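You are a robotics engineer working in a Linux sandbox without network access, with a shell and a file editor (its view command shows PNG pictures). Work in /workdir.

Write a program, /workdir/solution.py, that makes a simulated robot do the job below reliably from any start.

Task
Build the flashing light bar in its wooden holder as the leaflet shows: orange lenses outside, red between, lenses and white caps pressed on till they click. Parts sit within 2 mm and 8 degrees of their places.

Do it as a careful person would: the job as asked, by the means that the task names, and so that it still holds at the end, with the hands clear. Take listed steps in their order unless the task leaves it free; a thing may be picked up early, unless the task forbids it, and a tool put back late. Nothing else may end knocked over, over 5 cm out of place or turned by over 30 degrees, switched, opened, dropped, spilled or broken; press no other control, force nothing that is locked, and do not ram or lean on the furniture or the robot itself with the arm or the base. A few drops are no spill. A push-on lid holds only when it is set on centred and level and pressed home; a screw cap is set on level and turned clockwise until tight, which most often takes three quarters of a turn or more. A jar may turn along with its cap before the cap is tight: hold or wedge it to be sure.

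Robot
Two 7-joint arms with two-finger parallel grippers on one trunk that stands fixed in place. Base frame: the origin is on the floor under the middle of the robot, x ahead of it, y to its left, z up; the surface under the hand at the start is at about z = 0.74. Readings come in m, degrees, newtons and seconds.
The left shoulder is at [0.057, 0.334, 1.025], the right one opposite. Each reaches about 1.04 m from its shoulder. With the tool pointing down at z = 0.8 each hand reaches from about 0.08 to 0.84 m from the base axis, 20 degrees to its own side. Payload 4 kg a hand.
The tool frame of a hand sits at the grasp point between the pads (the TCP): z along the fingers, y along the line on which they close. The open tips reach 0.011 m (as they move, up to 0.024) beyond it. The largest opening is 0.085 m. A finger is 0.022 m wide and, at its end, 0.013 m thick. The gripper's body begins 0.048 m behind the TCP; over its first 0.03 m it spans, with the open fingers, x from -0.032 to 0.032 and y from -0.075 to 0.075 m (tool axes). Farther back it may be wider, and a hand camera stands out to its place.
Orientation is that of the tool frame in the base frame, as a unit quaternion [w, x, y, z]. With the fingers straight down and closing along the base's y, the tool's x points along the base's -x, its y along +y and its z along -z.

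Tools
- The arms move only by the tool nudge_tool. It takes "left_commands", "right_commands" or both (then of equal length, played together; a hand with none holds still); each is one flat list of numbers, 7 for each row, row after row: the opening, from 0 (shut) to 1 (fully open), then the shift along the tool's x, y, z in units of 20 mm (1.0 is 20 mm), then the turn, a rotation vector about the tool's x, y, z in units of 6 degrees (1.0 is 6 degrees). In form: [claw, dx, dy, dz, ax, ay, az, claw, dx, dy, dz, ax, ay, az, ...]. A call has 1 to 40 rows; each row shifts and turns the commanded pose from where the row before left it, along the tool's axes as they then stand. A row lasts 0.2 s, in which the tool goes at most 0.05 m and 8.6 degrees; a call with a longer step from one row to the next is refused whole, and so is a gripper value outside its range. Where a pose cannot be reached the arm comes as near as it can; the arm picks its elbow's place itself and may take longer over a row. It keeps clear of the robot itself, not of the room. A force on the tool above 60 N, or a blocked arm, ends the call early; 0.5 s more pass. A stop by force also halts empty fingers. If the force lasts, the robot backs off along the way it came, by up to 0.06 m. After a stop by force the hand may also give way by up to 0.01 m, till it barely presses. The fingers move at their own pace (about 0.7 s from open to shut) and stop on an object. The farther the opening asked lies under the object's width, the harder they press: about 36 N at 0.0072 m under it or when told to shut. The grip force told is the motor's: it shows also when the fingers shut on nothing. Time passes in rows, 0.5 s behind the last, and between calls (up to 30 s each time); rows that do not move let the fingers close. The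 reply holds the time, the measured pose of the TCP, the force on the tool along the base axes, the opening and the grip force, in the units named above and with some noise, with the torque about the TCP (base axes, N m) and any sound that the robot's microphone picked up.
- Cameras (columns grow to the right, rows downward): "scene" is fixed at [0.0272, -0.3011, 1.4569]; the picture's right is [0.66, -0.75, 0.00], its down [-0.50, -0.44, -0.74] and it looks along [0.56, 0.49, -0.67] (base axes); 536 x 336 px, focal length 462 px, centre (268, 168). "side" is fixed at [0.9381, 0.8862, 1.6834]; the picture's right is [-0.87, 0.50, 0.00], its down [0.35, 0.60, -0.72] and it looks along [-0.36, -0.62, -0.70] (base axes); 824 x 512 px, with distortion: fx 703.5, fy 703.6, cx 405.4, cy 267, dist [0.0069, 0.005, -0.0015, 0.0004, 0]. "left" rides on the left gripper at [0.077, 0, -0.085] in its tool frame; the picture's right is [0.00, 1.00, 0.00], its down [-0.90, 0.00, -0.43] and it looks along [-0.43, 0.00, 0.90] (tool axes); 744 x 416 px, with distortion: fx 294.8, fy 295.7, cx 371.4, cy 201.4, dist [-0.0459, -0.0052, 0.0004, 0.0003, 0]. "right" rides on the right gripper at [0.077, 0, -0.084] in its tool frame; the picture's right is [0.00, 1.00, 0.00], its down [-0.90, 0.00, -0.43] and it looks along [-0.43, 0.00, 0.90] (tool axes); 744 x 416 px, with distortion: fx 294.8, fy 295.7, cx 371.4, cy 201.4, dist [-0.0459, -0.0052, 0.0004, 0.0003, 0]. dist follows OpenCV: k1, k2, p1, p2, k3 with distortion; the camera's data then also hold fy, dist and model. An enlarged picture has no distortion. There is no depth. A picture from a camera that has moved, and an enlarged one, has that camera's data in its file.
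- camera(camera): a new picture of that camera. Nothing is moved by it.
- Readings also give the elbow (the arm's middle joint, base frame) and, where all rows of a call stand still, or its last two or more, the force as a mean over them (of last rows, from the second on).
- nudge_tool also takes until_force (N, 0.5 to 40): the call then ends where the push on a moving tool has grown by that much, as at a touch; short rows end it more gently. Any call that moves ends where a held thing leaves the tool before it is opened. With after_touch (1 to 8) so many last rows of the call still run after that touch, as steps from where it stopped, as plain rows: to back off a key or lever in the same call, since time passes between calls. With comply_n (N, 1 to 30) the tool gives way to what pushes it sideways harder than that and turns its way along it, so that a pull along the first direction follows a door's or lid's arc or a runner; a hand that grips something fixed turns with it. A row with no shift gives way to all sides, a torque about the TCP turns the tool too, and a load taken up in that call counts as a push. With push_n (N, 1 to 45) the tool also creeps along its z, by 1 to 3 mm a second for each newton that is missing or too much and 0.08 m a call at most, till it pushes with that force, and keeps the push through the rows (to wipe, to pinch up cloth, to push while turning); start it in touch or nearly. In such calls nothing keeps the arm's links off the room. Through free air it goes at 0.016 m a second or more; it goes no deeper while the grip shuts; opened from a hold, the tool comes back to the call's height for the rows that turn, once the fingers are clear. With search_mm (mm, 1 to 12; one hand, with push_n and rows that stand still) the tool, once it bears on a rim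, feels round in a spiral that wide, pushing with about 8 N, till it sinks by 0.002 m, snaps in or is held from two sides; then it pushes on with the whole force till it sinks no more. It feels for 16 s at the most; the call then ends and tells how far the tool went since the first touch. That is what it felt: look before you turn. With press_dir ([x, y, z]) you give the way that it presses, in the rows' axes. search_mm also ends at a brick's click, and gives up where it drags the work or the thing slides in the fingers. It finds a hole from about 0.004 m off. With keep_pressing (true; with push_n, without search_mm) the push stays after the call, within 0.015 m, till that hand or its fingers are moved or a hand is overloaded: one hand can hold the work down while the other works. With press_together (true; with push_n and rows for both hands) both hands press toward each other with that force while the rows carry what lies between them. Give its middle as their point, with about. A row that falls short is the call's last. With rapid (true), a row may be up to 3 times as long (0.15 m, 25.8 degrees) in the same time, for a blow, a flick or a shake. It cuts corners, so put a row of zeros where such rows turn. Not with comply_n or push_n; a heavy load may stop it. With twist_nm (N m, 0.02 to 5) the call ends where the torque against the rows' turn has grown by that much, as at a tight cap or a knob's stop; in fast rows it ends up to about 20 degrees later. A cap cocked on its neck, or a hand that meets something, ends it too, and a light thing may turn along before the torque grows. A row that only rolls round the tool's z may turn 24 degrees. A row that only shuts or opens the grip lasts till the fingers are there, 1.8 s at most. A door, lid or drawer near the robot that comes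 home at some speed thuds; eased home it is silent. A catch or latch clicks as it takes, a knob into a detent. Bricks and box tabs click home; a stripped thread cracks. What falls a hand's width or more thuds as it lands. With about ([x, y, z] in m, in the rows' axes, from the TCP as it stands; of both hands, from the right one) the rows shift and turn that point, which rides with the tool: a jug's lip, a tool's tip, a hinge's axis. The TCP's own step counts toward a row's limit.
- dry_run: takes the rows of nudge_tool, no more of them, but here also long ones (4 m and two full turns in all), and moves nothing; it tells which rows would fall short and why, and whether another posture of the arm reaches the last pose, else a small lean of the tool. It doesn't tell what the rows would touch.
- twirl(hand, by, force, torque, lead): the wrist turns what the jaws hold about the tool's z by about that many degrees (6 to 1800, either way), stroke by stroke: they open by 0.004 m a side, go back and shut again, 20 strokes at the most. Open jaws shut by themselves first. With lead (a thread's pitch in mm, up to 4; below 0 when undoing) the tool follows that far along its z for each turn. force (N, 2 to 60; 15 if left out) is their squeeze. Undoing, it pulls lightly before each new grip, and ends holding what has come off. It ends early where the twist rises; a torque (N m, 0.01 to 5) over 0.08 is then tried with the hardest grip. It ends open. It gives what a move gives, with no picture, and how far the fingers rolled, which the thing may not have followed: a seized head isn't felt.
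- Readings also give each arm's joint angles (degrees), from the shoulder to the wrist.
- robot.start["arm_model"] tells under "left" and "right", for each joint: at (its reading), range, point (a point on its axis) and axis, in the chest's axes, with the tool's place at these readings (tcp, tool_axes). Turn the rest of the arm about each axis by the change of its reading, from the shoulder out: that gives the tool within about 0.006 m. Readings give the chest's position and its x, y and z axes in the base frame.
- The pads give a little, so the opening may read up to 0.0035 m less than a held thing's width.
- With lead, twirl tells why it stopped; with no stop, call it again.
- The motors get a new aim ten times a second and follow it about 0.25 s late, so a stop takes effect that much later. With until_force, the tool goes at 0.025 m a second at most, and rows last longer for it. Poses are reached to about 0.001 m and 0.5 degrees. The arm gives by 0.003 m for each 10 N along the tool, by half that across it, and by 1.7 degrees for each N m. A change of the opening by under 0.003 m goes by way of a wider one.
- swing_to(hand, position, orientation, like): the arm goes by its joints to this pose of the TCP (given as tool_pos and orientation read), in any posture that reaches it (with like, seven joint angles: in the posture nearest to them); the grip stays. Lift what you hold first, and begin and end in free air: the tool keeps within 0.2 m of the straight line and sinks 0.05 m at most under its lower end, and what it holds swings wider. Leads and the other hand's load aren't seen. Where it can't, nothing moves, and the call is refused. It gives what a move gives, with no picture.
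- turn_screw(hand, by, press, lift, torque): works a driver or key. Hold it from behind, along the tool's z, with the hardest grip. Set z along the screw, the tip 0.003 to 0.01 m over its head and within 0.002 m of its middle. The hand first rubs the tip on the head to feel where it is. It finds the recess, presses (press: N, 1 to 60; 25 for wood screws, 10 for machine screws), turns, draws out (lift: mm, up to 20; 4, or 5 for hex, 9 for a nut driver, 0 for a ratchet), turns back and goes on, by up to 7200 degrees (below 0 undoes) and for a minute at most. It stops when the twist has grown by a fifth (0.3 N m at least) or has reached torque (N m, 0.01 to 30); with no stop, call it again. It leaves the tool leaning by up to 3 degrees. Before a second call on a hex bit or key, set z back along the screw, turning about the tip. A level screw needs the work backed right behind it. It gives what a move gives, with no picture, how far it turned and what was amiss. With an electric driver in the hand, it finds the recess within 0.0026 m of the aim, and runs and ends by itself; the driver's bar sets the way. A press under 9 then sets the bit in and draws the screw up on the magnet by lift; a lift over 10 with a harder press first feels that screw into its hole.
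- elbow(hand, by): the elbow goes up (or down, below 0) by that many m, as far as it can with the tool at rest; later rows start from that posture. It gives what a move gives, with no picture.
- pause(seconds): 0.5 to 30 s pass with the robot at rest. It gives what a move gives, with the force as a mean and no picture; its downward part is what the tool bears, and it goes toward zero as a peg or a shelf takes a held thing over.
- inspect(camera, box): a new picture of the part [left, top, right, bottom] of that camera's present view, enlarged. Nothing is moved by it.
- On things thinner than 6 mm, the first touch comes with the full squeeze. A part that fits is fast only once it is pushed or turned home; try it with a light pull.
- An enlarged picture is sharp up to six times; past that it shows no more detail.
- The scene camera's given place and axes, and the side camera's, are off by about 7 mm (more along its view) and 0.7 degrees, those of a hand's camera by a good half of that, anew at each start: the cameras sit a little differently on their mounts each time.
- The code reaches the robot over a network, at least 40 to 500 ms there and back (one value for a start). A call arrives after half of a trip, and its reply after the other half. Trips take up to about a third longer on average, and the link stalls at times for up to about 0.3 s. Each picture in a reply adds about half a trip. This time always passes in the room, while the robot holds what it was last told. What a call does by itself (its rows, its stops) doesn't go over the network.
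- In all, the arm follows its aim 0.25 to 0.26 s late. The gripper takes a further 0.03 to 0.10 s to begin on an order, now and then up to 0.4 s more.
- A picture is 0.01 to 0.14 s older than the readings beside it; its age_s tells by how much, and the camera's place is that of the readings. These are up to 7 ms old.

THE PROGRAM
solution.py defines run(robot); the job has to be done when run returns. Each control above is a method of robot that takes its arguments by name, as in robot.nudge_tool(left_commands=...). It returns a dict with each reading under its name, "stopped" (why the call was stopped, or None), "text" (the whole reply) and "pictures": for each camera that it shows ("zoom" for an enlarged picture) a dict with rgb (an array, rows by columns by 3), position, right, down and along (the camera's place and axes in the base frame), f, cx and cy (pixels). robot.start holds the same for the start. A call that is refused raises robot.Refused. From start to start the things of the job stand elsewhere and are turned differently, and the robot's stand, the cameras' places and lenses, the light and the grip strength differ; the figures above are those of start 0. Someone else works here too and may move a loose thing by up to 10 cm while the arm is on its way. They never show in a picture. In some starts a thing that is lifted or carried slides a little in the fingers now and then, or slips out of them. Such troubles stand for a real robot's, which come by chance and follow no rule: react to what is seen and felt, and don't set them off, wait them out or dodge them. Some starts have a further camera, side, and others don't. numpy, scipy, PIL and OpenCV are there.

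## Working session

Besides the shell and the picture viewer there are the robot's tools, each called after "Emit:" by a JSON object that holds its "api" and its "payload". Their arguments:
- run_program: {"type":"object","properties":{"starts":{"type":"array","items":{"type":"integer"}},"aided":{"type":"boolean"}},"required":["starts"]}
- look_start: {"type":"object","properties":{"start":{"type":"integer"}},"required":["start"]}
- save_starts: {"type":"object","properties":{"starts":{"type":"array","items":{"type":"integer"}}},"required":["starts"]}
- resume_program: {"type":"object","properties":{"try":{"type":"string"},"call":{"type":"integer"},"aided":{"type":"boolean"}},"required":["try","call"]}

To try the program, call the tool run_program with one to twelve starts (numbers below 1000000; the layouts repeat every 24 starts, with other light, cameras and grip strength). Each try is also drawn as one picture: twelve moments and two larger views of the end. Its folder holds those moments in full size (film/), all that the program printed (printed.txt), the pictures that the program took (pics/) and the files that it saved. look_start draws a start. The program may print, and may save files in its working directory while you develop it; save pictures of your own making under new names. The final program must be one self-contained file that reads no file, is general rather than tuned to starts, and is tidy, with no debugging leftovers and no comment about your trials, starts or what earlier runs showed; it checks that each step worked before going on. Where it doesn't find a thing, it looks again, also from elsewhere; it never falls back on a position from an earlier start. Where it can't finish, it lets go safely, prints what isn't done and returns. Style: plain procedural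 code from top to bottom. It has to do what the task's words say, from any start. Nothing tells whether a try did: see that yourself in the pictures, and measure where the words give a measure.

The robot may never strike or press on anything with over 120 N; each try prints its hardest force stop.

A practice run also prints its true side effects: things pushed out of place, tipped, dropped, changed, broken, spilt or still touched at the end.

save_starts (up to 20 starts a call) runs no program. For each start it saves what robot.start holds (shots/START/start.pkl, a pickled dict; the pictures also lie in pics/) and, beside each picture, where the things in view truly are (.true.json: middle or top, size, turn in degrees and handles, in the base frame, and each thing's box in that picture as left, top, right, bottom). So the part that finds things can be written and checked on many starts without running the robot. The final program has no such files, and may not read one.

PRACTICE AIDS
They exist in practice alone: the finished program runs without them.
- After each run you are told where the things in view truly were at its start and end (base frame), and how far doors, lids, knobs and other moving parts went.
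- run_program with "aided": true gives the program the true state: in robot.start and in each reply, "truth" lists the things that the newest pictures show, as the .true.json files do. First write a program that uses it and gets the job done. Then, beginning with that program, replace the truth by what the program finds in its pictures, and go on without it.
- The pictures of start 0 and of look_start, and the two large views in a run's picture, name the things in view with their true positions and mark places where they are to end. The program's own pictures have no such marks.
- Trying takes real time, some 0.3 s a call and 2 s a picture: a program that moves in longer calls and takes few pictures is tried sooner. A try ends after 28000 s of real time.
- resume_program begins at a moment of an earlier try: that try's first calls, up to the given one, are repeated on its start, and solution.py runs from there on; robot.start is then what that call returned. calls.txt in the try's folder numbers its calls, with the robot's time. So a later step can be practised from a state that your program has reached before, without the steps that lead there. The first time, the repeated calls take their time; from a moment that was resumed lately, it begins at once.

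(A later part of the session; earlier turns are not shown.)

```bash
cd /workdir && ls && wc -l src/*.py && cat dbg/x9.py && cat ev.sh lg.sh e2.sh mk.sh
```

```text
ba0.py
ba1.py
c1.py
c2.py
c3.py
collect.py
d1.py
dbg
dev.py
devlib.py
e1.py
e2.py
e2.sh
e3.py
e4.py
e5.py
e6.py
e7.py
ed.py
ev.sh
f1.py
f2.py
f3.py
f4.py
f5.py
f6.py
g1.py
g2.py
g3.py
g4.py
g5.py
h1.py
h2.py
h3.py
h4.py
lg.sh
m1.py
m2.py
mk.sh
mont.py
p1.py
p2.py
pics
pl.py
pv.py
runs
s1.py
shots
solution.py
src
start0
sv.py
t1.py
t10.py
t11.py
t12.py
t13.py
t14.py
t15.py
t16.py
t17.py
t18.py
t19.py
t2.py
t20.py
t21.py
t22.py
t23.py
t24.py
t25.py
t26.py
t27.py
t3.py
t4.py
t5.py
t6.py
t7.py
t8.py
t9.py
tmp
tp.py
tr.py
  306 src/10_base.py
  149 src/20_outline.py
  280 src/30_finding.py
  209 src/40_stock.py
  238 src/50_planning.py
  404 src/60_assembly.py
 1586 total

# flashers left face down, on the mat and on the holder
rng = np.random.default_rng(int(time.time() * 1000) % 100000)
DONE = []
_fit9 = fit_in
def fit_in(robot, hand, seat, goal):
    if len(DONE) >= 2 or len(DONE) > sum(1 for p in parts if p.get('seat')) / 2: return _fit9(robot, hand, seat, goal)
    hand = hand_over(robot, hand); load = arms[hand]['load']
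    if len(DONE) == 0:
        pose = list(itertools.islice(free_places(hand, load, []), 0, 3000, 100)); pose = pose[rng.integers(len(pose))]
    else:
        pose = above(nudged(goal, in_units((rng.uniform(-8, 8), rng.uniform(-12, 12), 0, 0, 0, 0))), 30)
        pose = frame(pose[:3, 3], fingers_down(SIDE[hand] * rng.uniform(30, 200)))
        if not can_reach(hand, pose[:3, 3], pose): pose = frame(pose[:3, 3], fingers_down(SIDE[hand] * 180, -15))
    DONE.append(1)
    travel(robot, hand, above(pose, 15)); feel_toward(robot, hand, pose)
    w = arms[hand]['width']; set_fingers(robot, hand, .035); move(robot, hand, above(pose, 40)); set_fingers(robot, hand, w)
    say('DROP face down', rel(pose)); check_load(hand)
STEPS = STEPS[:1]
TRIES = 30
#!/bin/bash
# ev.sh run : the main events
grep "DROP\|>>>\|WIPE\|HAND OVER\|  plate \|TRUE tilted\|PRESS\|blocked\|force on" /workdir/runs/$1/log.txt | sed 's/^ *//; s/  */ /g' | cut -c1-${2:-130} | head -${3:-40}
#!/bin/bash
# lg.sh run from to
grep -v "find.*\[\]" /workdir/runs/$1/log.txt | awk -v a=$2 -v b=$3 '$1>=a && $1<=b' | grep -v "  plan " | sed -e "s/heard None//; s/{'until_force': 4}/feel/; s/ \[\]$//; s/stopped in row \([0-9]*\) (\?[a-z ]*)\?:\?/STOP\1/; s/; the comm.*//; s/play left/L/; s/play right/R/; s/^ *//; s/  */ /g" | cut -c1-${4:-150}
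#!/bin/bash
for d in runs/$1_start*; do echo "== $d"; ./ev.sh ${d#runs/} 200 200 | sed 's/>>> Trouble: //; s/the fingers did not close.*/NOCLOSE/; s/the fingers met.*/MET/; s/the \(.*\) slipped.*/slip \1/; s/WIPE flasher/WIPE/; s/plate True/P+/; s/ \(left\|right\) yaw.*//; s/TRUE tilted.*\] .* /T/' | awk '{$1=int($1); print}' | tr '\n' ';' | cut -c1-${2:-900}; echo; done
#!/bin/bash
cd /workdir
if [ "$1" = final ]; then cat src/*.py > solution.py; else cat src/*.py dbg/90_debug.py $@ > solution.py; fi
python -c "import ast;ast.parse(open('solution.py').read())" && wc -l solution.py
```

```bash
cd /workdir && cat src/60_assembly.py
```

```text
# ---------------------------------------------------------------- taking, setting down and fitting

RISE = {"flasher": 8, "cover": 12, "cap": 8, "lens": 6}      # how high over its seat a part may meet a rim, in mm
TRIES = 90
MEETING = (0.5, 0, TABLE + 0.32)                             # where one hand passes a part to the other
GIVE = np.array([0.15, 0.15, 0.5]) * MM                      # of the arm, for each newton


def look_again(robot, hand, part):
    """Measures a loose part anew from close by; one that is gone is struck from the list."""
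    kind, old = part["kind"], part["pose"]
    view = look(robot, hand, apply(old, SHAPES[kind]), 30)
    upright = kind == "flasher" and tilt_of(old) < 90
    middle = old[:3, 3] if upright else on_table(centre(kind, old))
    for fallen in (True,) if kind == "cover" and tilt_of(old) > 5 else (False, True):
        if any(other is part for other in take_stock(view, kind, middle, [0.07 if kind == "cover" else 0.025] * 2, fallen)):
            return
    if upright and tilt_of(old) > 20:                            # seen at a slant, the print tells less
        part["pose"], score = fit_print(view, old, (4, 4, 4, 5, 5, 5), (1.0, 0.5))
        if score > 0.45:
            return
    forget(part)
    work["look at"] = middle
    work["unseen"].append(frame(middle, view["tool"][:3, :3]))
    raise Trouble(f"the {part['name']} is not where it was seen")


def approach(robot, plan, seats):
    """Hovers over the part and plans anew by what is seen there, till the plan stands."""
    part = plan["part"]
    for _ in range(4):
        hand = plan["hand"]
        arms[hand]["width"] = plan["wide"]
        if not plan["seat"] and not on_the_mat(part):            # how a fallen part lies shows best from above
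            view_from(robot, hand, centre(part["kind"], part["pose"]), SIDE[hand] * wrist_yaw(hand, plan["pose"]), 0.18)
        else:
            travel(robot, hand, hover_over(plan["pose"]))
        look_again(robot, hand, part)
        plan, old = plan_grip(part, seats), plan
        if not plan:
            raise Trouble(f"there is no room to grip the {part['name']}")
        steady = not plan["seat"] or angle_between(plan["pose"], old["pose"]) < 20
        if plan["hand"] == hand and distance(plan["lies"], old["lies"]) < 0.015 and steady:
            return plan
    raise Trouble(f"no steady view of the {part['name']}")


def grasp(robot, hand, kind, width):
    """Shuts the fingers, mildly on a thin flasher; tells whether they stopped on something of that width."""
    set_fingers(robot, hand, width - 4 * MM if kind == "flasher" else 0)
    return max(width - 11 * MM, arms[hand]["width"] + MM) < opening(hand) < width + 3 * MM


def take(robot, plan):
    """Goes down by touch and grips. The thin flashers need the finger tips right down."""
    hand, part, pose = plan["hand"], plan["part"], plan["pose"]
    thin = part["kind"] == "flasher"
    arms[hand]["width"] = plan["wide"]
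    part["failed"].append(pose)
    move(robot, hand, hover_over(pose), ahead(pose, -40 * MM))
    if (feel_toward(robot, hand, ahead(pose, -34 * MM), ahead(pose, -12 * MM)) > 4 * MM
            or feel_toward(robot, hand, ahead(pose, -8 * MM), ahead(pose, 2.5 * MM * thin)) > 3.5 * MM):
        move(robot, hand, hover_over(pose))
        look_again(robot, hand, part)
        raise Trouble(f"the fingers met something on the way to the {part['name']}")
    for _ in range(4):
        x, _, z = change_between(pose, tool_pose(hand))[:3]
        if plan["seat"] and (abs(x) > 0.6 * MM or z < -1.2 * MM and not now["stopped"]):
            feel_toward(robot, hand, ahead(pose, 1.2 * MM * thin))
    if not grasp(robot, hand, part["kind"], plan["width"]):
        set_fingers(robot, hand, plan["wide"])
        move(robot, hand, hover_over(pose))
        look_again(robot, hand, part)
        raise Trouble(f"the fingers did not close on the {part['name']} as they should")
    part["failed"].pop()
    x, _, z = change_between(pose, tool_pose(hand))[:3]
    grip = shifted(np.linalg.inv(pose) @ plan["lies"], [-x, 0, -z])
    arms[hand]["load"] = {"part": part, "grip": grip, "width": opening(hand), "wide": plan["wide"], "taken at": pose}
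    move(robot, hand, shifted(pose, UP * 0.02), step=10 * MM)
    check_load(hand)


def let_go(robot, hand, wide):
    """Opens the fingers and draws them back; the part stays where it was held."""
    load, arms[hand]["load"] = arms[hand]["load"], None
    load["part"].update(pose=tool_pose(hand) @ load["grip"], failed=[])
    set_fingers(robot, hand, wide)
    move(robot, hand, ahead(tool_pose(hand), -15 * MM))
    move(robot, hand, ahead(tool_pose(hand), -65 * MM))


def hand_over(robot, giver):
    """Passes the load, tips to tips, to the other hand, which then holds it the other way up; tells that hand."""
    taker, load = other_hand(giver), arms[giver]["load"]
    kind = load["part"]["kind"]
    travel(robot, giver, frame(MEETING, fingers_down(SIDE[giver] * 90, -90)))
    lies = tool_pose(giver) @ load["grip"]
    axes = max((fingers_down(yaw) for yaw in range(0, 360, 90)), key=lambda axes: lies[0, :3] @ axes[:, 0])
    width = np.ptp(SHAPES[kind] @ axes[:, 1])
    pose = lies @ frame(UP * (GRIPS[kind][2] * MM + tip_reach(width)), axes)
    arms[taker].update(width=width + 16 * MM, parked=False)
    move(robot, taker, ahead(pose, -150 * MM), ahead(pose, -25 * MM))
    check_load(giver)
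    arrived = not now["stopped"] and feel_toward(robot, taker, ahead(pose, -12 * MM), pose) <= 3 * MM
    if not arrived or not grasp(robot, taker, kind, width):
        set_fingers(robot, taker, width + 16 * MM)
        move(robot, taker, ahead(pose, -80 * MM))
        raise Trouble(f"the {taker} hand did not get hold of the {load['part']['name']}")
    arms[taker]["load"] = dict(load, grip=np.linalg.inv(pose) @ lies, width=opening(taker), wide=width + 9 * MM)
    let_go(robot, giver, load["width"] + 17 * MM)
    return taker


def set_down(robot, hand, seats):
    """Sets the load on free mat, turned toward upright; there it falls onto its nearest side."""
    load = arms[hand]["load"]
    part = load["part"]
    pose = plan_set_down(hand, load, seats)
    part["laid"].append(pose)
    travel(robot, hand, above(pose, 18), carry_height(hand, pose))
    feel_toward(robot, hand, above(pose, -3))
    check_load(hand)
    let_go(robot, hand, load["wide"])
    part["pose"] = laid_flat(part["kind"], part["pose"])


def wipe(robot, part, seats):
    """Draws a part along under a finger tip, where it cannot be gripped."""
    hand, pose, way = plan_wipe(part, seats)
    part["failed"].append(pose)
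    arms[hand]["width"] = 0
    travel(robot, hand, ahead(pose, -25 * MM))
    feel_toward(robot, hand, ahead(pose, -8 * MM), ahead(pose, 5 * MM), step=4 * MM)
    play(robot, hand, [shifted(tool_pose(hand), way * share) for share in np.linspace(0.1, 1, 8)],
         push_n=4, press_dir=(-UP @ pose[:3, :3]).tolist())
    move(robot, hand, above(tool_pose(hand), 10), step=5 * MM)
    arms[hand]["width"] = 50 * MM
    move(robot, hand, hover_over(pose))
    look_again(robot, hand, part)


def check_grip(robot, hand):
    """Looks how a flasher sits in the fingers: they must be at its middle to pass between the brackets."""
    load = arms[hand]["load"]
    expected = tool_pose(hand) @ load["grip"]
    view = look(robot, hand, apply(expected, SHAPES["flasher"]), 22)
    guesses = [fit_print(view, nudged(expected, in_units((x, 0, 0, 0, 0, 0))), (3, 0.5, 2, 1, 8, 1), (1.0, 0.5))
               for x in (0, -3, 3, -6, 6)]
    pose, score = fit_print(view, max(guesses, key=lambda fit: fit[1])[0], (3, 1, 1.5, 1, 8, 1), (0.5, 0.25))
    if score > 0.65:
        grip = np.linalg.inv(view["tool"]) @ pose
        if abs(grip[0, 3]) > 1.2 * MM or distance(pose, expected) > 2.2 * MM or angle_between(pose, expected) > 4:
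            load["grip"] = grip
            raise Trouble("the flasher sits askew in the fingers")
        load["grip"][0, 3] = grip[0, 3]


def height_over(hand, pose):
    return (tool_pose(hand)[2, 3] - pose[2, 3]) / MM


def push(robot, hand, force, rows=5, **options):
    """Presses along the fingers, then lets the arm's spring relax."""
    play(robot, hand, [tool_pose(hand)] * rows, push_n=force, **options)
    play(robot, hand, [shifted(tool_pose(hand), GIVE * now[hand + "_ft_force"])])
    check_load(hand)


def lower_in(robot, hand, entry, tool, rise, tries):
    """Goes down gently by the entry pose; after a touch it lifts a little and tries just beside. Tells the height left."""
    jams = 0
    for attempt in range(tries):
        aside = tool[:3, :3] @ (heading(137.5 * attempt) * [1, 0.6, 0]) * 0.5 * MM * np.sqrt(max(attempt - 1, 0))
        entered = height_over(hand, tool) < rise - 2.5
        way = [above(tool, rise - 2.5)] if entered else [above(entry, rise + 1.5), above(entry, rise - 2.5)]
        feel_toward(robot, hand, *(shifted(pose, aside) for pose in way), above(tool, -2), step=1.5 * MM)
        check_load(hand)
        jams += entered
        if height_over(hand, tool) < 1.5 or jams == tries // 4:
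            break
    return height_over(hand, tool)


def feel_round(robot, hand, tool, force):
    """Searches for the way in with a wider spiral; tells how high over the seat the hand ends."""
    push(robot, hand, force, 2, search_mm=4)
    return height_over(hand, tool)


def click_on(robot, hand, tool, rise):
    """Sets a cap or a lens on its place and presses it home; tells whether it clicked."""
    for _ in range(3):
        feel_toward(robot, hand, above(tool, rise + 2), above(tool, -2), step=3 * MM)
        check_load(hand)
        if height_over(hand, tool) > 4 and not now["clicked"]:
            feel_round(robot, hand, tool, 9)
        push(robot, hand, 10 if now["clicked"] else 18)
        if now["clicked"]:
            return True
        move(robot, hand, above(tool, rise + 3))
    return False


def fit_in(robot, hand, seat, goal):
    """Sets the held part into its seat by touch, and presses it on if it is to click."""
    load = arms[hand]["load"]
    part, kind = load["part"], load["part"]["kind"]
    rise = RISE[kind]
    hover = above(goal @ np.linalg.inv(load["grip"]), rise + 10 + 10 * (kind == "cover"))
    travel(robot, hand, hover, carry_height(hand, hover))
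    if kind == "flasher":
        check_grip(robot, hand)
    tool = goal @ np.linalg.inv(load["grip"])
    entry = tool @ frame([load["grip"][0, 3] * (kind == "flasher"), 0, 0])
    move(robot, hand, above(entry, rise + 3))
    now["clicked"] = False
    if kind == "flasher":
        home = lower_in(robot, hand, entry, tool, rise, 11) < 5      # what then still catches is wiped in later
    elif kind == "cover":
        home = lower_in(robot, hand, entry, tool, rise, 12) < 1.5 or feel_round(robot, hand, tool, 9) < 1.5
    else:
        home = click_on(robot, hand, tool, rise)
    if not home:
        move(robot, hand, above(tool, rise + 10), step=5 * MM)
        work["look at"] = goal[:3, 3]
        raise Trouble(f"the {part['name']} did not go into its place")
    let_go(robot, hand, load["width"] + 17 * MM)
    part.update(seat=seat, pose=goal)
    seat["part"] = part


def on_holder(some):
    area = covered(apply(work["holder"], SURFACES["holder"]), CELL)
    return [part for part in some if area[cells(part["pose"][:3, 3])]]


def next_parts(robot, seats):
    """The loose parts for these seats; those that lie on the holder alone, as they may be in the way."""
    def wanted():
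        return [part for part in loose_parts() if any(seat["name"] == part["name"] for seat in seats)]

    def trusted():                                               # what keeps failing may be a look-alike
        return [part for part in wanted() if on_holder([part]) or len(part["failed"] + failed_looks(part)) % 4 < 3]
    search(robot, seats[0]["name"].split()[-1], lambda: len(trusted()) >= len(seats))
    return on_holder(wanted()) or trusted() or wanted()


def free_hands(robot, seats):
    """After a trouble: what is still in the fingers is set down on the mat."""
    for hand in SIDE:
        if arms[hand]["load"]:
            note(robot.pause(seconds=0.5))
            check_load(hand)
            set_down(robot, hand, seats)


def press_down(robot, hand, seat):
    """Presses on a part with shut fingers; tells whether its top is then at the right height."""
    kind = seat["part"]["kind"]
    top = apply(seat["part"]["pose"], UP * SHAPES[kind][:, 2].max())
    tool = frame(top + UP * tip_reach(0), fingers_down(SIDE[hand] * 180))
    arms[hand]["width"] = 0
    travel(robot, hand, above(tool, 20))
    feel_toward(robot, hand, above(tool, -3), step=2.5 * MM)
    push(robot, hand, 18 if kind in ROUND else 6)
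    height = height_over(hand, tool)
    move(robot, hand, above(tool, 30), step=10 * MM)
    return -3.5 < height < 1.5


def view_holder(robot, yaw):
    """A picture of the whole bar, and the hand that took it."""
    hand = nearer_hand(middle_of_work())
    arms[hand]["width"] = FULL_OPENING
    view_from(robot, hand, middle_of_work() + UP * 0.02, yaw, 0.2, 14 * (yaw == 0))
    return look(robot, hand, apply(work["holder"], block(240, 70, 14, 44))), hand


def check_plate(robot):
    """The back plate lies loose and may have been lifted onto the holder's blocks; it is then set in again."""
    for yaw in (0, 180, 0, 180):
        view, hand = view_holder(robot, yaw)
        pose, score = max((fit_outline([view], nudged(work["holder"], in_units((0, y, 0, 0, 0, spin))), PLATE, cool,
                                       (8, 8, 4, 8, 2, 4), 8) for y in (0, -10, 10) for spin in (0, -5, 5)),
                          key=lambda fit: fit[1])
        if score > 0.5 and np.linalg.norm(apply(pose, PLATE) - apply(work["holder"], PLATE), axis=1).max() < 4 * MM:
            return True
        if score > 0.5:
            grip = min((frame(UP * 29.5 * MM, fingers_down(spin)) for spin in (0, 180)),
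                       key=lambda grip: strain(hand, pose @ grip))
            home = work["holder"] @ grip
            arms[hand]["width"] = 66 * MM
            travel(robot, hand, above(pose @ grip, 20))
            feel_toward(robot, hand, pose @ grip)
            if grasp(robot, hand, "plate", 52 * MM):
                move(robot, hand, above(tool_pose(hand), 5), above(home, 9), step=3 * MM)
                lower_in(robot, hand, home, home, 6, 12)
            set_fingers(robot, hand, 66 * MM)
            move(robot, hand, above(home, 50), step=10 * MM)
            for part in on_holder(loose_parts()):
                forget(part)
            work["look at"] = middle_of_work()
    return False


def review(robot, seats):
    """Looks at a finished step, from two sides if need be. What is not seen or felt in place counts as loose."""
    doubts = [(seat, []) for seat in seats]
    for yaw in (0, 180):
        if doubts:
            view, hand = view_holder(robot, yaw)
            doubts = [(seat, find(view, seat["part"]["kind"], seat["part"]["pose"][:3, 3], NEAR) or fits)
                      for seat, fits in doubts]
            doubts = [(seat, fits) for seat, fits in doubts if not (fits and in_place(seat, fits[0][0], 2.7, 4))]
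    for seat, fits in doubts:
        part = seat["part"]
        if part["kind"] == "flasher" or not press_down(robot, hand, seat):
            seat["part"] = part["seat"] = None
            if fits:
                part["pose"] = fits[0][0]
            else:
                forget(part)
                work["look at"] = part["pose"][:3, 3]
    for seat in seats:
        if not seat["part"]:
            raise Trouble(f"the {seat['name']} is not in its place")


def nearly_in(part, seats):
    """Whether it is a flasher that just catches on the rim of a pocket, and may yet be wiped in."""
    close = any(in_place(seat, part["pose"], 5, 15) for seat in seats)
    return close and part["kind"] == "flasher" and len(part["failed"]) < 3


def advance(robot, seats):
    """Takes the easiest next step toward filling one of these seats; tells whether there was one."""
    wanted = next_parts(robot, seats)
    for part, seat in itertools.product(wanted, seats):
        on_plate = abs(part["pose"][2, 3] - TABLE - 14 * MM) < 4 * MM
        if part["kind"] not in ROUND and on_plate and in_place(seat, part["pose"], 2.7, 4):
            part["seat"], seat["part"] = seat, part
            return True
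    plans = [plan for plan in (plan_grip(part, seats) for part in wanted if not nearly_in(part, seats)) if plan]
    if plans:
        plan = approach(robot, min(plans, key=lambda plan: plan["cost"]), seats)
        take(robot, plan)
        hand, grip = plan["hand"], arms[plan["hand"]]["load"]["grip"]
        if plan["seat"]:
            fit_in(robot, hand, plan["seat"], plan["goal"])
        elif upside_down(plan["part"]["kind"], grip[:3, 2]) and abs(centre(plan["part"]["kind"], grip)[0]) < 4 * MM:
            set_down(robot, hand_over(robot, hand), seats)
        else:
            set_down(robot, hand, seats)
    elif wanted:
        wipe(robot, wanted[0], seats)
    return bool(wanted)


def build(robot, steps):
    """Works through the leaflet's steps; after a trouble it goes on from what it then sees."""
    step, jolted = 0, False
    for tries_left in reversed(range(TRIES)):
        empty = [seat for seat in steps[step] if not seat["part"]]
        try:
            free_hands(robot, empty)
            if jolted and any(part["kind"] == "cover" and on_the_mat(part) for part in loose_parts()):
                step, jolted = 0, False                          # a mishap may have shifted the plate or a flasher
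                if not check_plate(robot):
                    print("Trouble: the back plate does not lie in the holder")
                    break
            elif not empty:
                review(robot, steps[step])
                step += 1
            elif tries_left > 2 and not advance(robot, empty):
                break
        except (Trouble, robot.Refused) as trouble:
            print("Trouble:", trouble)
            jolted = step < 2
        if step == len(steps):
            return True
    return False


def run(robot):
    for memory in (arms, now, work, parts):
        memory.clear()
    steps = [[{"name": name, "place": frame([x * MM, 0, z * MM]), "part": None} for name, x, z in step] for step in STEPS]
    work["unseen"] = []
    set_up_arms(robot)
    built = False
    try:
        for hand in SIDE:
            park(robot, hand, swing=True)
        get_to_know(robot)
        built = build(robot, steps)
    except (Trouble, robot.Refused) as trouble:
        print("Trouble:", trouble)
    for hand in SIDE:
        with contextlib.suppress(robot.Refused):
            park(robot, hand)
    missing = [seat["name"] for seats in steps for seat in seats if not seat["part"]]
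    print("The light bar is built." if built else "Not done: " + (", ".join(missing) or "the last check"))
```

```bash
cd /workdir && cat src/10_base.py
```

```text
"""Builds the flashing light bar: flasher boards, front cover, post caps, lenses.

Each hand first calibrates its camera on the wooden holder. Every part is then looked at from just
above, gripped, looked at again in the fingers, and set in by touch. A part that lies askew, too far
away or too close to something is first set down on free mat and gripped anew.
"""
import contextlib
import functools
import itertools

import cv2
import numpy as np
from scipy.ndimage import gaussian_filter1d, map_coordinates
from scipy.spatial.transform import Rotation

MM = 0.001
UP = np.array([0.0, 0.0, 1.0])
TABLE = 0.74
CARRY = TABLE + 0.085          # TCP height at which the fingers and their load clear the work
SIDE = {"left": 1, "right": -1}
FULL_OPENING = 85 * MM
ROW_UNITS = np.repeat([20 * MM, np.radians(6)], 3)
REACH = 0.72                   # shoulder to wrist, with the elbow still a little bent
YAW_RANGE = (-20, 280)         # of the left hand; the right one's is its mirror image
TOUCH = 4                      # N

arms = {}                      # what is known of each arm: its build, its camera, what it holds
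now = {}                       # the newest readings
work = {}                      # the holder, the rest beside it, and where other things stand
parts = []                     # the parts that have been seen


class Trouble(Exception):
    """A step did not work as planned."""


# ---------------------------------------------------------------- frames

def rotation(vector):
    return cv2.Rodrigues(np.array(vector, float))[0]


def turn(axis, degrees):
    return rotation(np.radians(degrees) * np.asarray(axis))


def heading(degrees):
    return np.array([np.cos(np.radians(degrees)), np.sin(np.radians(degrees)), 0.0])


def bearing(vector):
    return np.degrees(np.arctan2(vector[1], vector[0]))


def wrap(degrees):
    return (degrees + 180) % 360 - 180


def frame(position, axes=np.eye(3)):
    pose = np.eye(4)
    pose[:3, :3], pose[:3, 3] = axes, position
    return pose


def shifted(pose, shift):
    return frame(pose[:3, 3] + shift, pose[:3, :3])


def above(pose, mm):
    return shifted(pose, UP * mm * MM)


def ahead(pose, length):
    return shifted(pose, pose[:3, 2] * length)


def nudged(pose, change):
    """The pose moved by six numbers along and about its own axes (m, radians)."""
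    return pose @ frame(change[:3], rotation(change[3:6]))


def change_between(start, end):
    change = np.linalg.inv(start) @ end
    return np.append(change[:3, 3], Rotation.from_matrix(change[:3, :3]).as_rotvec())


def apply(pose, points):
    return np.asarray(points) @ pose[:3, :3].T + pose[:3, 3]


def distance(a, b, axes=3):
    return np.linalg.norm(a[:axes, 3] - b[:axes, 3])


def gap_to(points, point):
    return np.linalg.norm(points - point, axis=1).min()


def angle_between(a, b):
    return np.degrees(np.linalg.norm(change_between(a, b)[3:]))


def tilt_of(pose):
    return np.degrees(np.arccos(np.clip(pose[2, 2], -1, 1)))


def fingers_down(yaw, lean=0):
    """Tool axes with the fingers down, or leaning toward the heading yaw, which the camera faces."""
    return turn(UP, yaw) @ turn([0, 1, 0], 180 - lean)


# ---------------------------------------------------------------- the arms

def note(reply):
    now.update(reply, heard=reply.get("heard"))
    now["clicked"] = now.get("clicked") or "snap" in str(reply.get("heard"))
    return reply


def other_hand(hand):
    return "left" if hand == "right" else "right"


def tool_pose(hand):
    w, x, y, z = now[hand + "_orientation"]
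    return frame(now[hand + "_tool_pos"], Rotation.from_quat([x, y, z, w]).as_matrix())


def opening(hand):
    return now[hand + "_grip_width"]


def tip_reach(width):
    """How far the finger tips stand beyond the TCP at an opening."""
    return np.interp(width / MM, [0, 21, 34, 48, 64, 85], [24.2, 24.2, 23.2, 21.2, 17.8, 11]) * MM


def set_up_arms(robot):
    note(robot.start)
    chest = frame(now["chest position"], np.array(now["chest axes"]).T)
    for hand in SIDE:
        model = robot.start["arm_model"][hand]
        picture = robot.start["pictures"][hand]
        arms[hand] = {
            "shoulder": apply(chest, model["point"][1]),
            "length": np.linalg.norm(np.subtract(model["tcp"], model["point"][5])),
            "width": FULL_OPENING, "load": None, "parked": False,
            "lens": picture, "fix": np.zeros(6),
            "mount": np.linalg.inv(tool_pose(hand)) @ make_view(picture)["pose"],
        }


def stretch(hand, position, axes):
    wrist = position - axes[:3, 2] * arms[hand]["length"]
    return np.linalg.norm(wrist - arms[hand]["shoulder"], axis=-1)


def nearer_hand(point):
    return min(SIDE, key=lambda hand: stretch(hand, point, fingers_down(0)))


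def wrist_yaw(hand, axes):
    """The tool's yaw, counted along the way that this wrist can turn."""
    level = np.cross(axes[:3, 1], UP) if abs(axes[2, 1]) < abs(axes[2, 0]) else -axes[:3, 0]
    low = sum(YAW_RANGE) / 2 - 180
    return SIDE[hand] * ((SIDE[hand] * bearing(level) - low) % 360 + low)


def can_reach(hand, position, axes):
    """Whether the hand can work at that position (or those), and hover over it."""
    turnable = YAW_RANGE[0] <= SIDE[hand] * wrist_yaw(hand, axes) <= YAW_RANGE[1]
    return turnable & (np.maximum(stretch(hand, position, axes), stretch(hand, position + UP * 0.06, axes)) < REACH)


def path(hand, start, goal, step):
    """Poses from start to goal; the wrist turns the way that it can."""
    yaws = wrist_yaw(hand, start), wrist_yaw(hand, goal)
    leans = [Rotation.from_matrix(pose[:3, :3] @ fingers_down(yaw).T).as_rotvec()
             for pose, yaw in zip((start, goal), yaws)]
    swing = abs(yaws[1] - yaws[0]) + np.degrees(np.linalg.norm(leans[1] - leans[0]))
    count = int(max(distance(start, goal) / step, swing / 7.5)) + 1
    return [frame(start[:3, 3] + (goal[:3, 3] - start[:3, 3]) * t,
                  rotation(leans[0] + (leans[1] - leans[0]) * t) @ fingers_down(yaws[0] + (yaws[1] - yaws[0]) * t))
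            for t in np.arange(1, count + 1) / count]


def play(robot, hand, poses, **options):
    """Sends the poses as rows, counted from where the hand is."""
    for first in range(0, len(poses), 40):
        steps = [tool_pose(hand)] + poses[first:first + 40]
        rows = [[arms[hand]["width"] / FULL_OPENING, *change_between(a, b).round(6) / ROW_UNITS]
                for a, b in zip(steps, steps[1:])]
        if note(robot.nudge_tool(**{hand + "_commands": np.ravel(rows).tolist()}, **options))["stopped"]:
            break


def move(robot, hand, *goals, step=40 * MM, **options):
    poses = [tool_pose(hand)]
    for goal in goals:
        poses += path(hand, poses[-1], goal, step)
    play(robot, hand, poses[1:], **options)


def feel_toward(robot, hand, *goals, step=5 * MM):
    """Moves slowly by the goals, or till a touch; tells how far the hand is from the last, along its fingers."""
    move(robot, hand, *goals, step=step, until_force=TOUCH)
    return change_between(tool_pose(hand), goals[-1])[2]


def set_fingers(robot, hand, width):
    arms[hand]["width"] = float(np.clip(width, 0, FULL_OPENING))
    play(robot, hand, [tool_pose(hand)])


def raised(pose, height=CARRY):
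    return shifted(pose, UP * max(height - pose[2, 3], 0))


def check_load(hand):
    load = arms[hand]["load"]
    if load and opening(hand) < max(load["width"] / 2, arms[hand]["width"] + 0.7 * MM):
        arms[hand]["load"] = None
        forget(load["part"])
        work["look at"] = tool_pose(hand)[:3, 3]
        raise Trouble(f"the {load['part']['name']} slipped out of the fingers")


def travel(robot, hand, goal, height=CARRY):
    """Goes up, across and down to the goal, with the other hand out of the way."""
    park(robot, other_hand(hand))
    arms[hand]["parked"] = False
    start, end = raised(tool_pose(hand), height), raised(goal, height)
    move(robot, hand, start, start, end, end, goal, goal)
    check_load(hand)
    if distance(tool_pose(hand), goal) > 12 * MM or angle_between(tool_pose(hand), goal) > 3:
        park(robot, hand)
        raise Trouble(f"the {hand} arm fell short of a pose")


def park(robot, hand, swing=False):
    """Takes the hand to its own side; by a swing, into a posture that leaves the wrist free to turn."""
    arm = arms[hand]
    if arm["parked"]:
        return
    goal = frame(arm["shoulder"] + [0.36, SIDE[hand] * 0.08, -0.02], fingers_down(SIDE[hand] * 60))
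    x, y, z, w = Rotation.from_matrix(goal[:3, :3]).as_quat()
    if not swing:
        move(robot, hand, raised(tool_pose(hand), CARRY + 0.06), goal)
    try:
        note(robot.swing_to(hand=hand, position=goal[:3, 3].tolist(), orientation=[w, x, y, z],
                            like=[-25, 15, -20, 105, 5, 60, 100]))
    except robot.Refused:
        move(robot, hand, goal)
    arm["parked"] = True


# ---------------------------------------------------------------- cameras

def make_view(picture):
    axes = np.stack([picture["right"], picture["down"], picture["along"]], axis=1)
    told = frame(picture["position"], Rotation.from_matrix(axes).as_matrix())
    return dict(picture, told=told, pose=told)


def project(view, points, pose=None):
    """Pixel places (column, row) of points in the base frame."""
    pose = view["pose"] if pose is None else pose
    local = (np.asarray(points) - pose[:3, 3]) @ pose[:3, :3]
    depth = np.maximum(local[..., 2], 1e-3)
    x, y = local[..., 0] / depth, local[..., 1] / depth
    if "dist" in view:
        k1, k2, p1, p2, k3 = view["dist"]
        r2 = np.minimum(x * x + y * y, 3.0)
        k = 1 + r2 * (k1 + r2 * (k2 + r2 * k3))
        x, y = (x * k + 2 * p1 * x * y + p2 * (r2 + 2 * x * x),
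                y * k + 2 * p2 * x * y + p1 * (r2 + 2 * y * y))
    return np.stack([view["f"] * x + view["cx"] - 0.5,
                     view.get("fy", view["f"]) * y + view["cy"] - 0.5], axis=-1)


def look(robot, hand, points=None, margin=10):
    """A picture of the hand's camera, enlarged on the points if any are given."""
    arm = arms[hand]
    if points is None:
        picture = note(robot.camera(camera=hand))["pictures"][hand]
    else:
        pixels = project(arm["lens"], points, nudged(tool_pose(hand) @ arm["mount"], arm["fix"]))
        size = np.array(arm["lens"]["rgb"].shape[1::-1])
        span = size * np.clip(max((np.ptp(pixels, axis=0) + 2 * margin) / size), 1 / 6, 0.85)
        corner = np.clip((pixels.min(0) + pixels.max(0) - span) / 2, 0, size - span)
        box = [int(v) for v in (*corner, *(corner + span))]
        picture = note(robot.inspect(camera=hand, box=box))["pictures"]["zoom"]
    carried = tool_pose(hand) @ arm["mount"]
    return dict(make_view(picture), carried=carried, pose=nudged(carried, arm["fix"]),
                tool=tool_pose(hand), opening=opening(hand))


def view_from(robot, hand, target, yaw, away, lean=0):
    """Takes the camera to where it sees the target from that far away, clear of the fingers."""
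    across = heading(bearing(target - arms[hand]["shoulder"]) - 90)
    sight = arms[hand]["mount"][:3, 3] + away * np.array([-0.26, 0, 0.966])
    for degrees in range(lean, 60, 2):
        axes = turn(across, degrees) @ fingers_down(SIDE[hand] * yaw)
        if stretch(hand, target - axes @ sight, axes) < REACH:
            break
    travel(robot, hand, frame(target - axes @ sight, axes))
```

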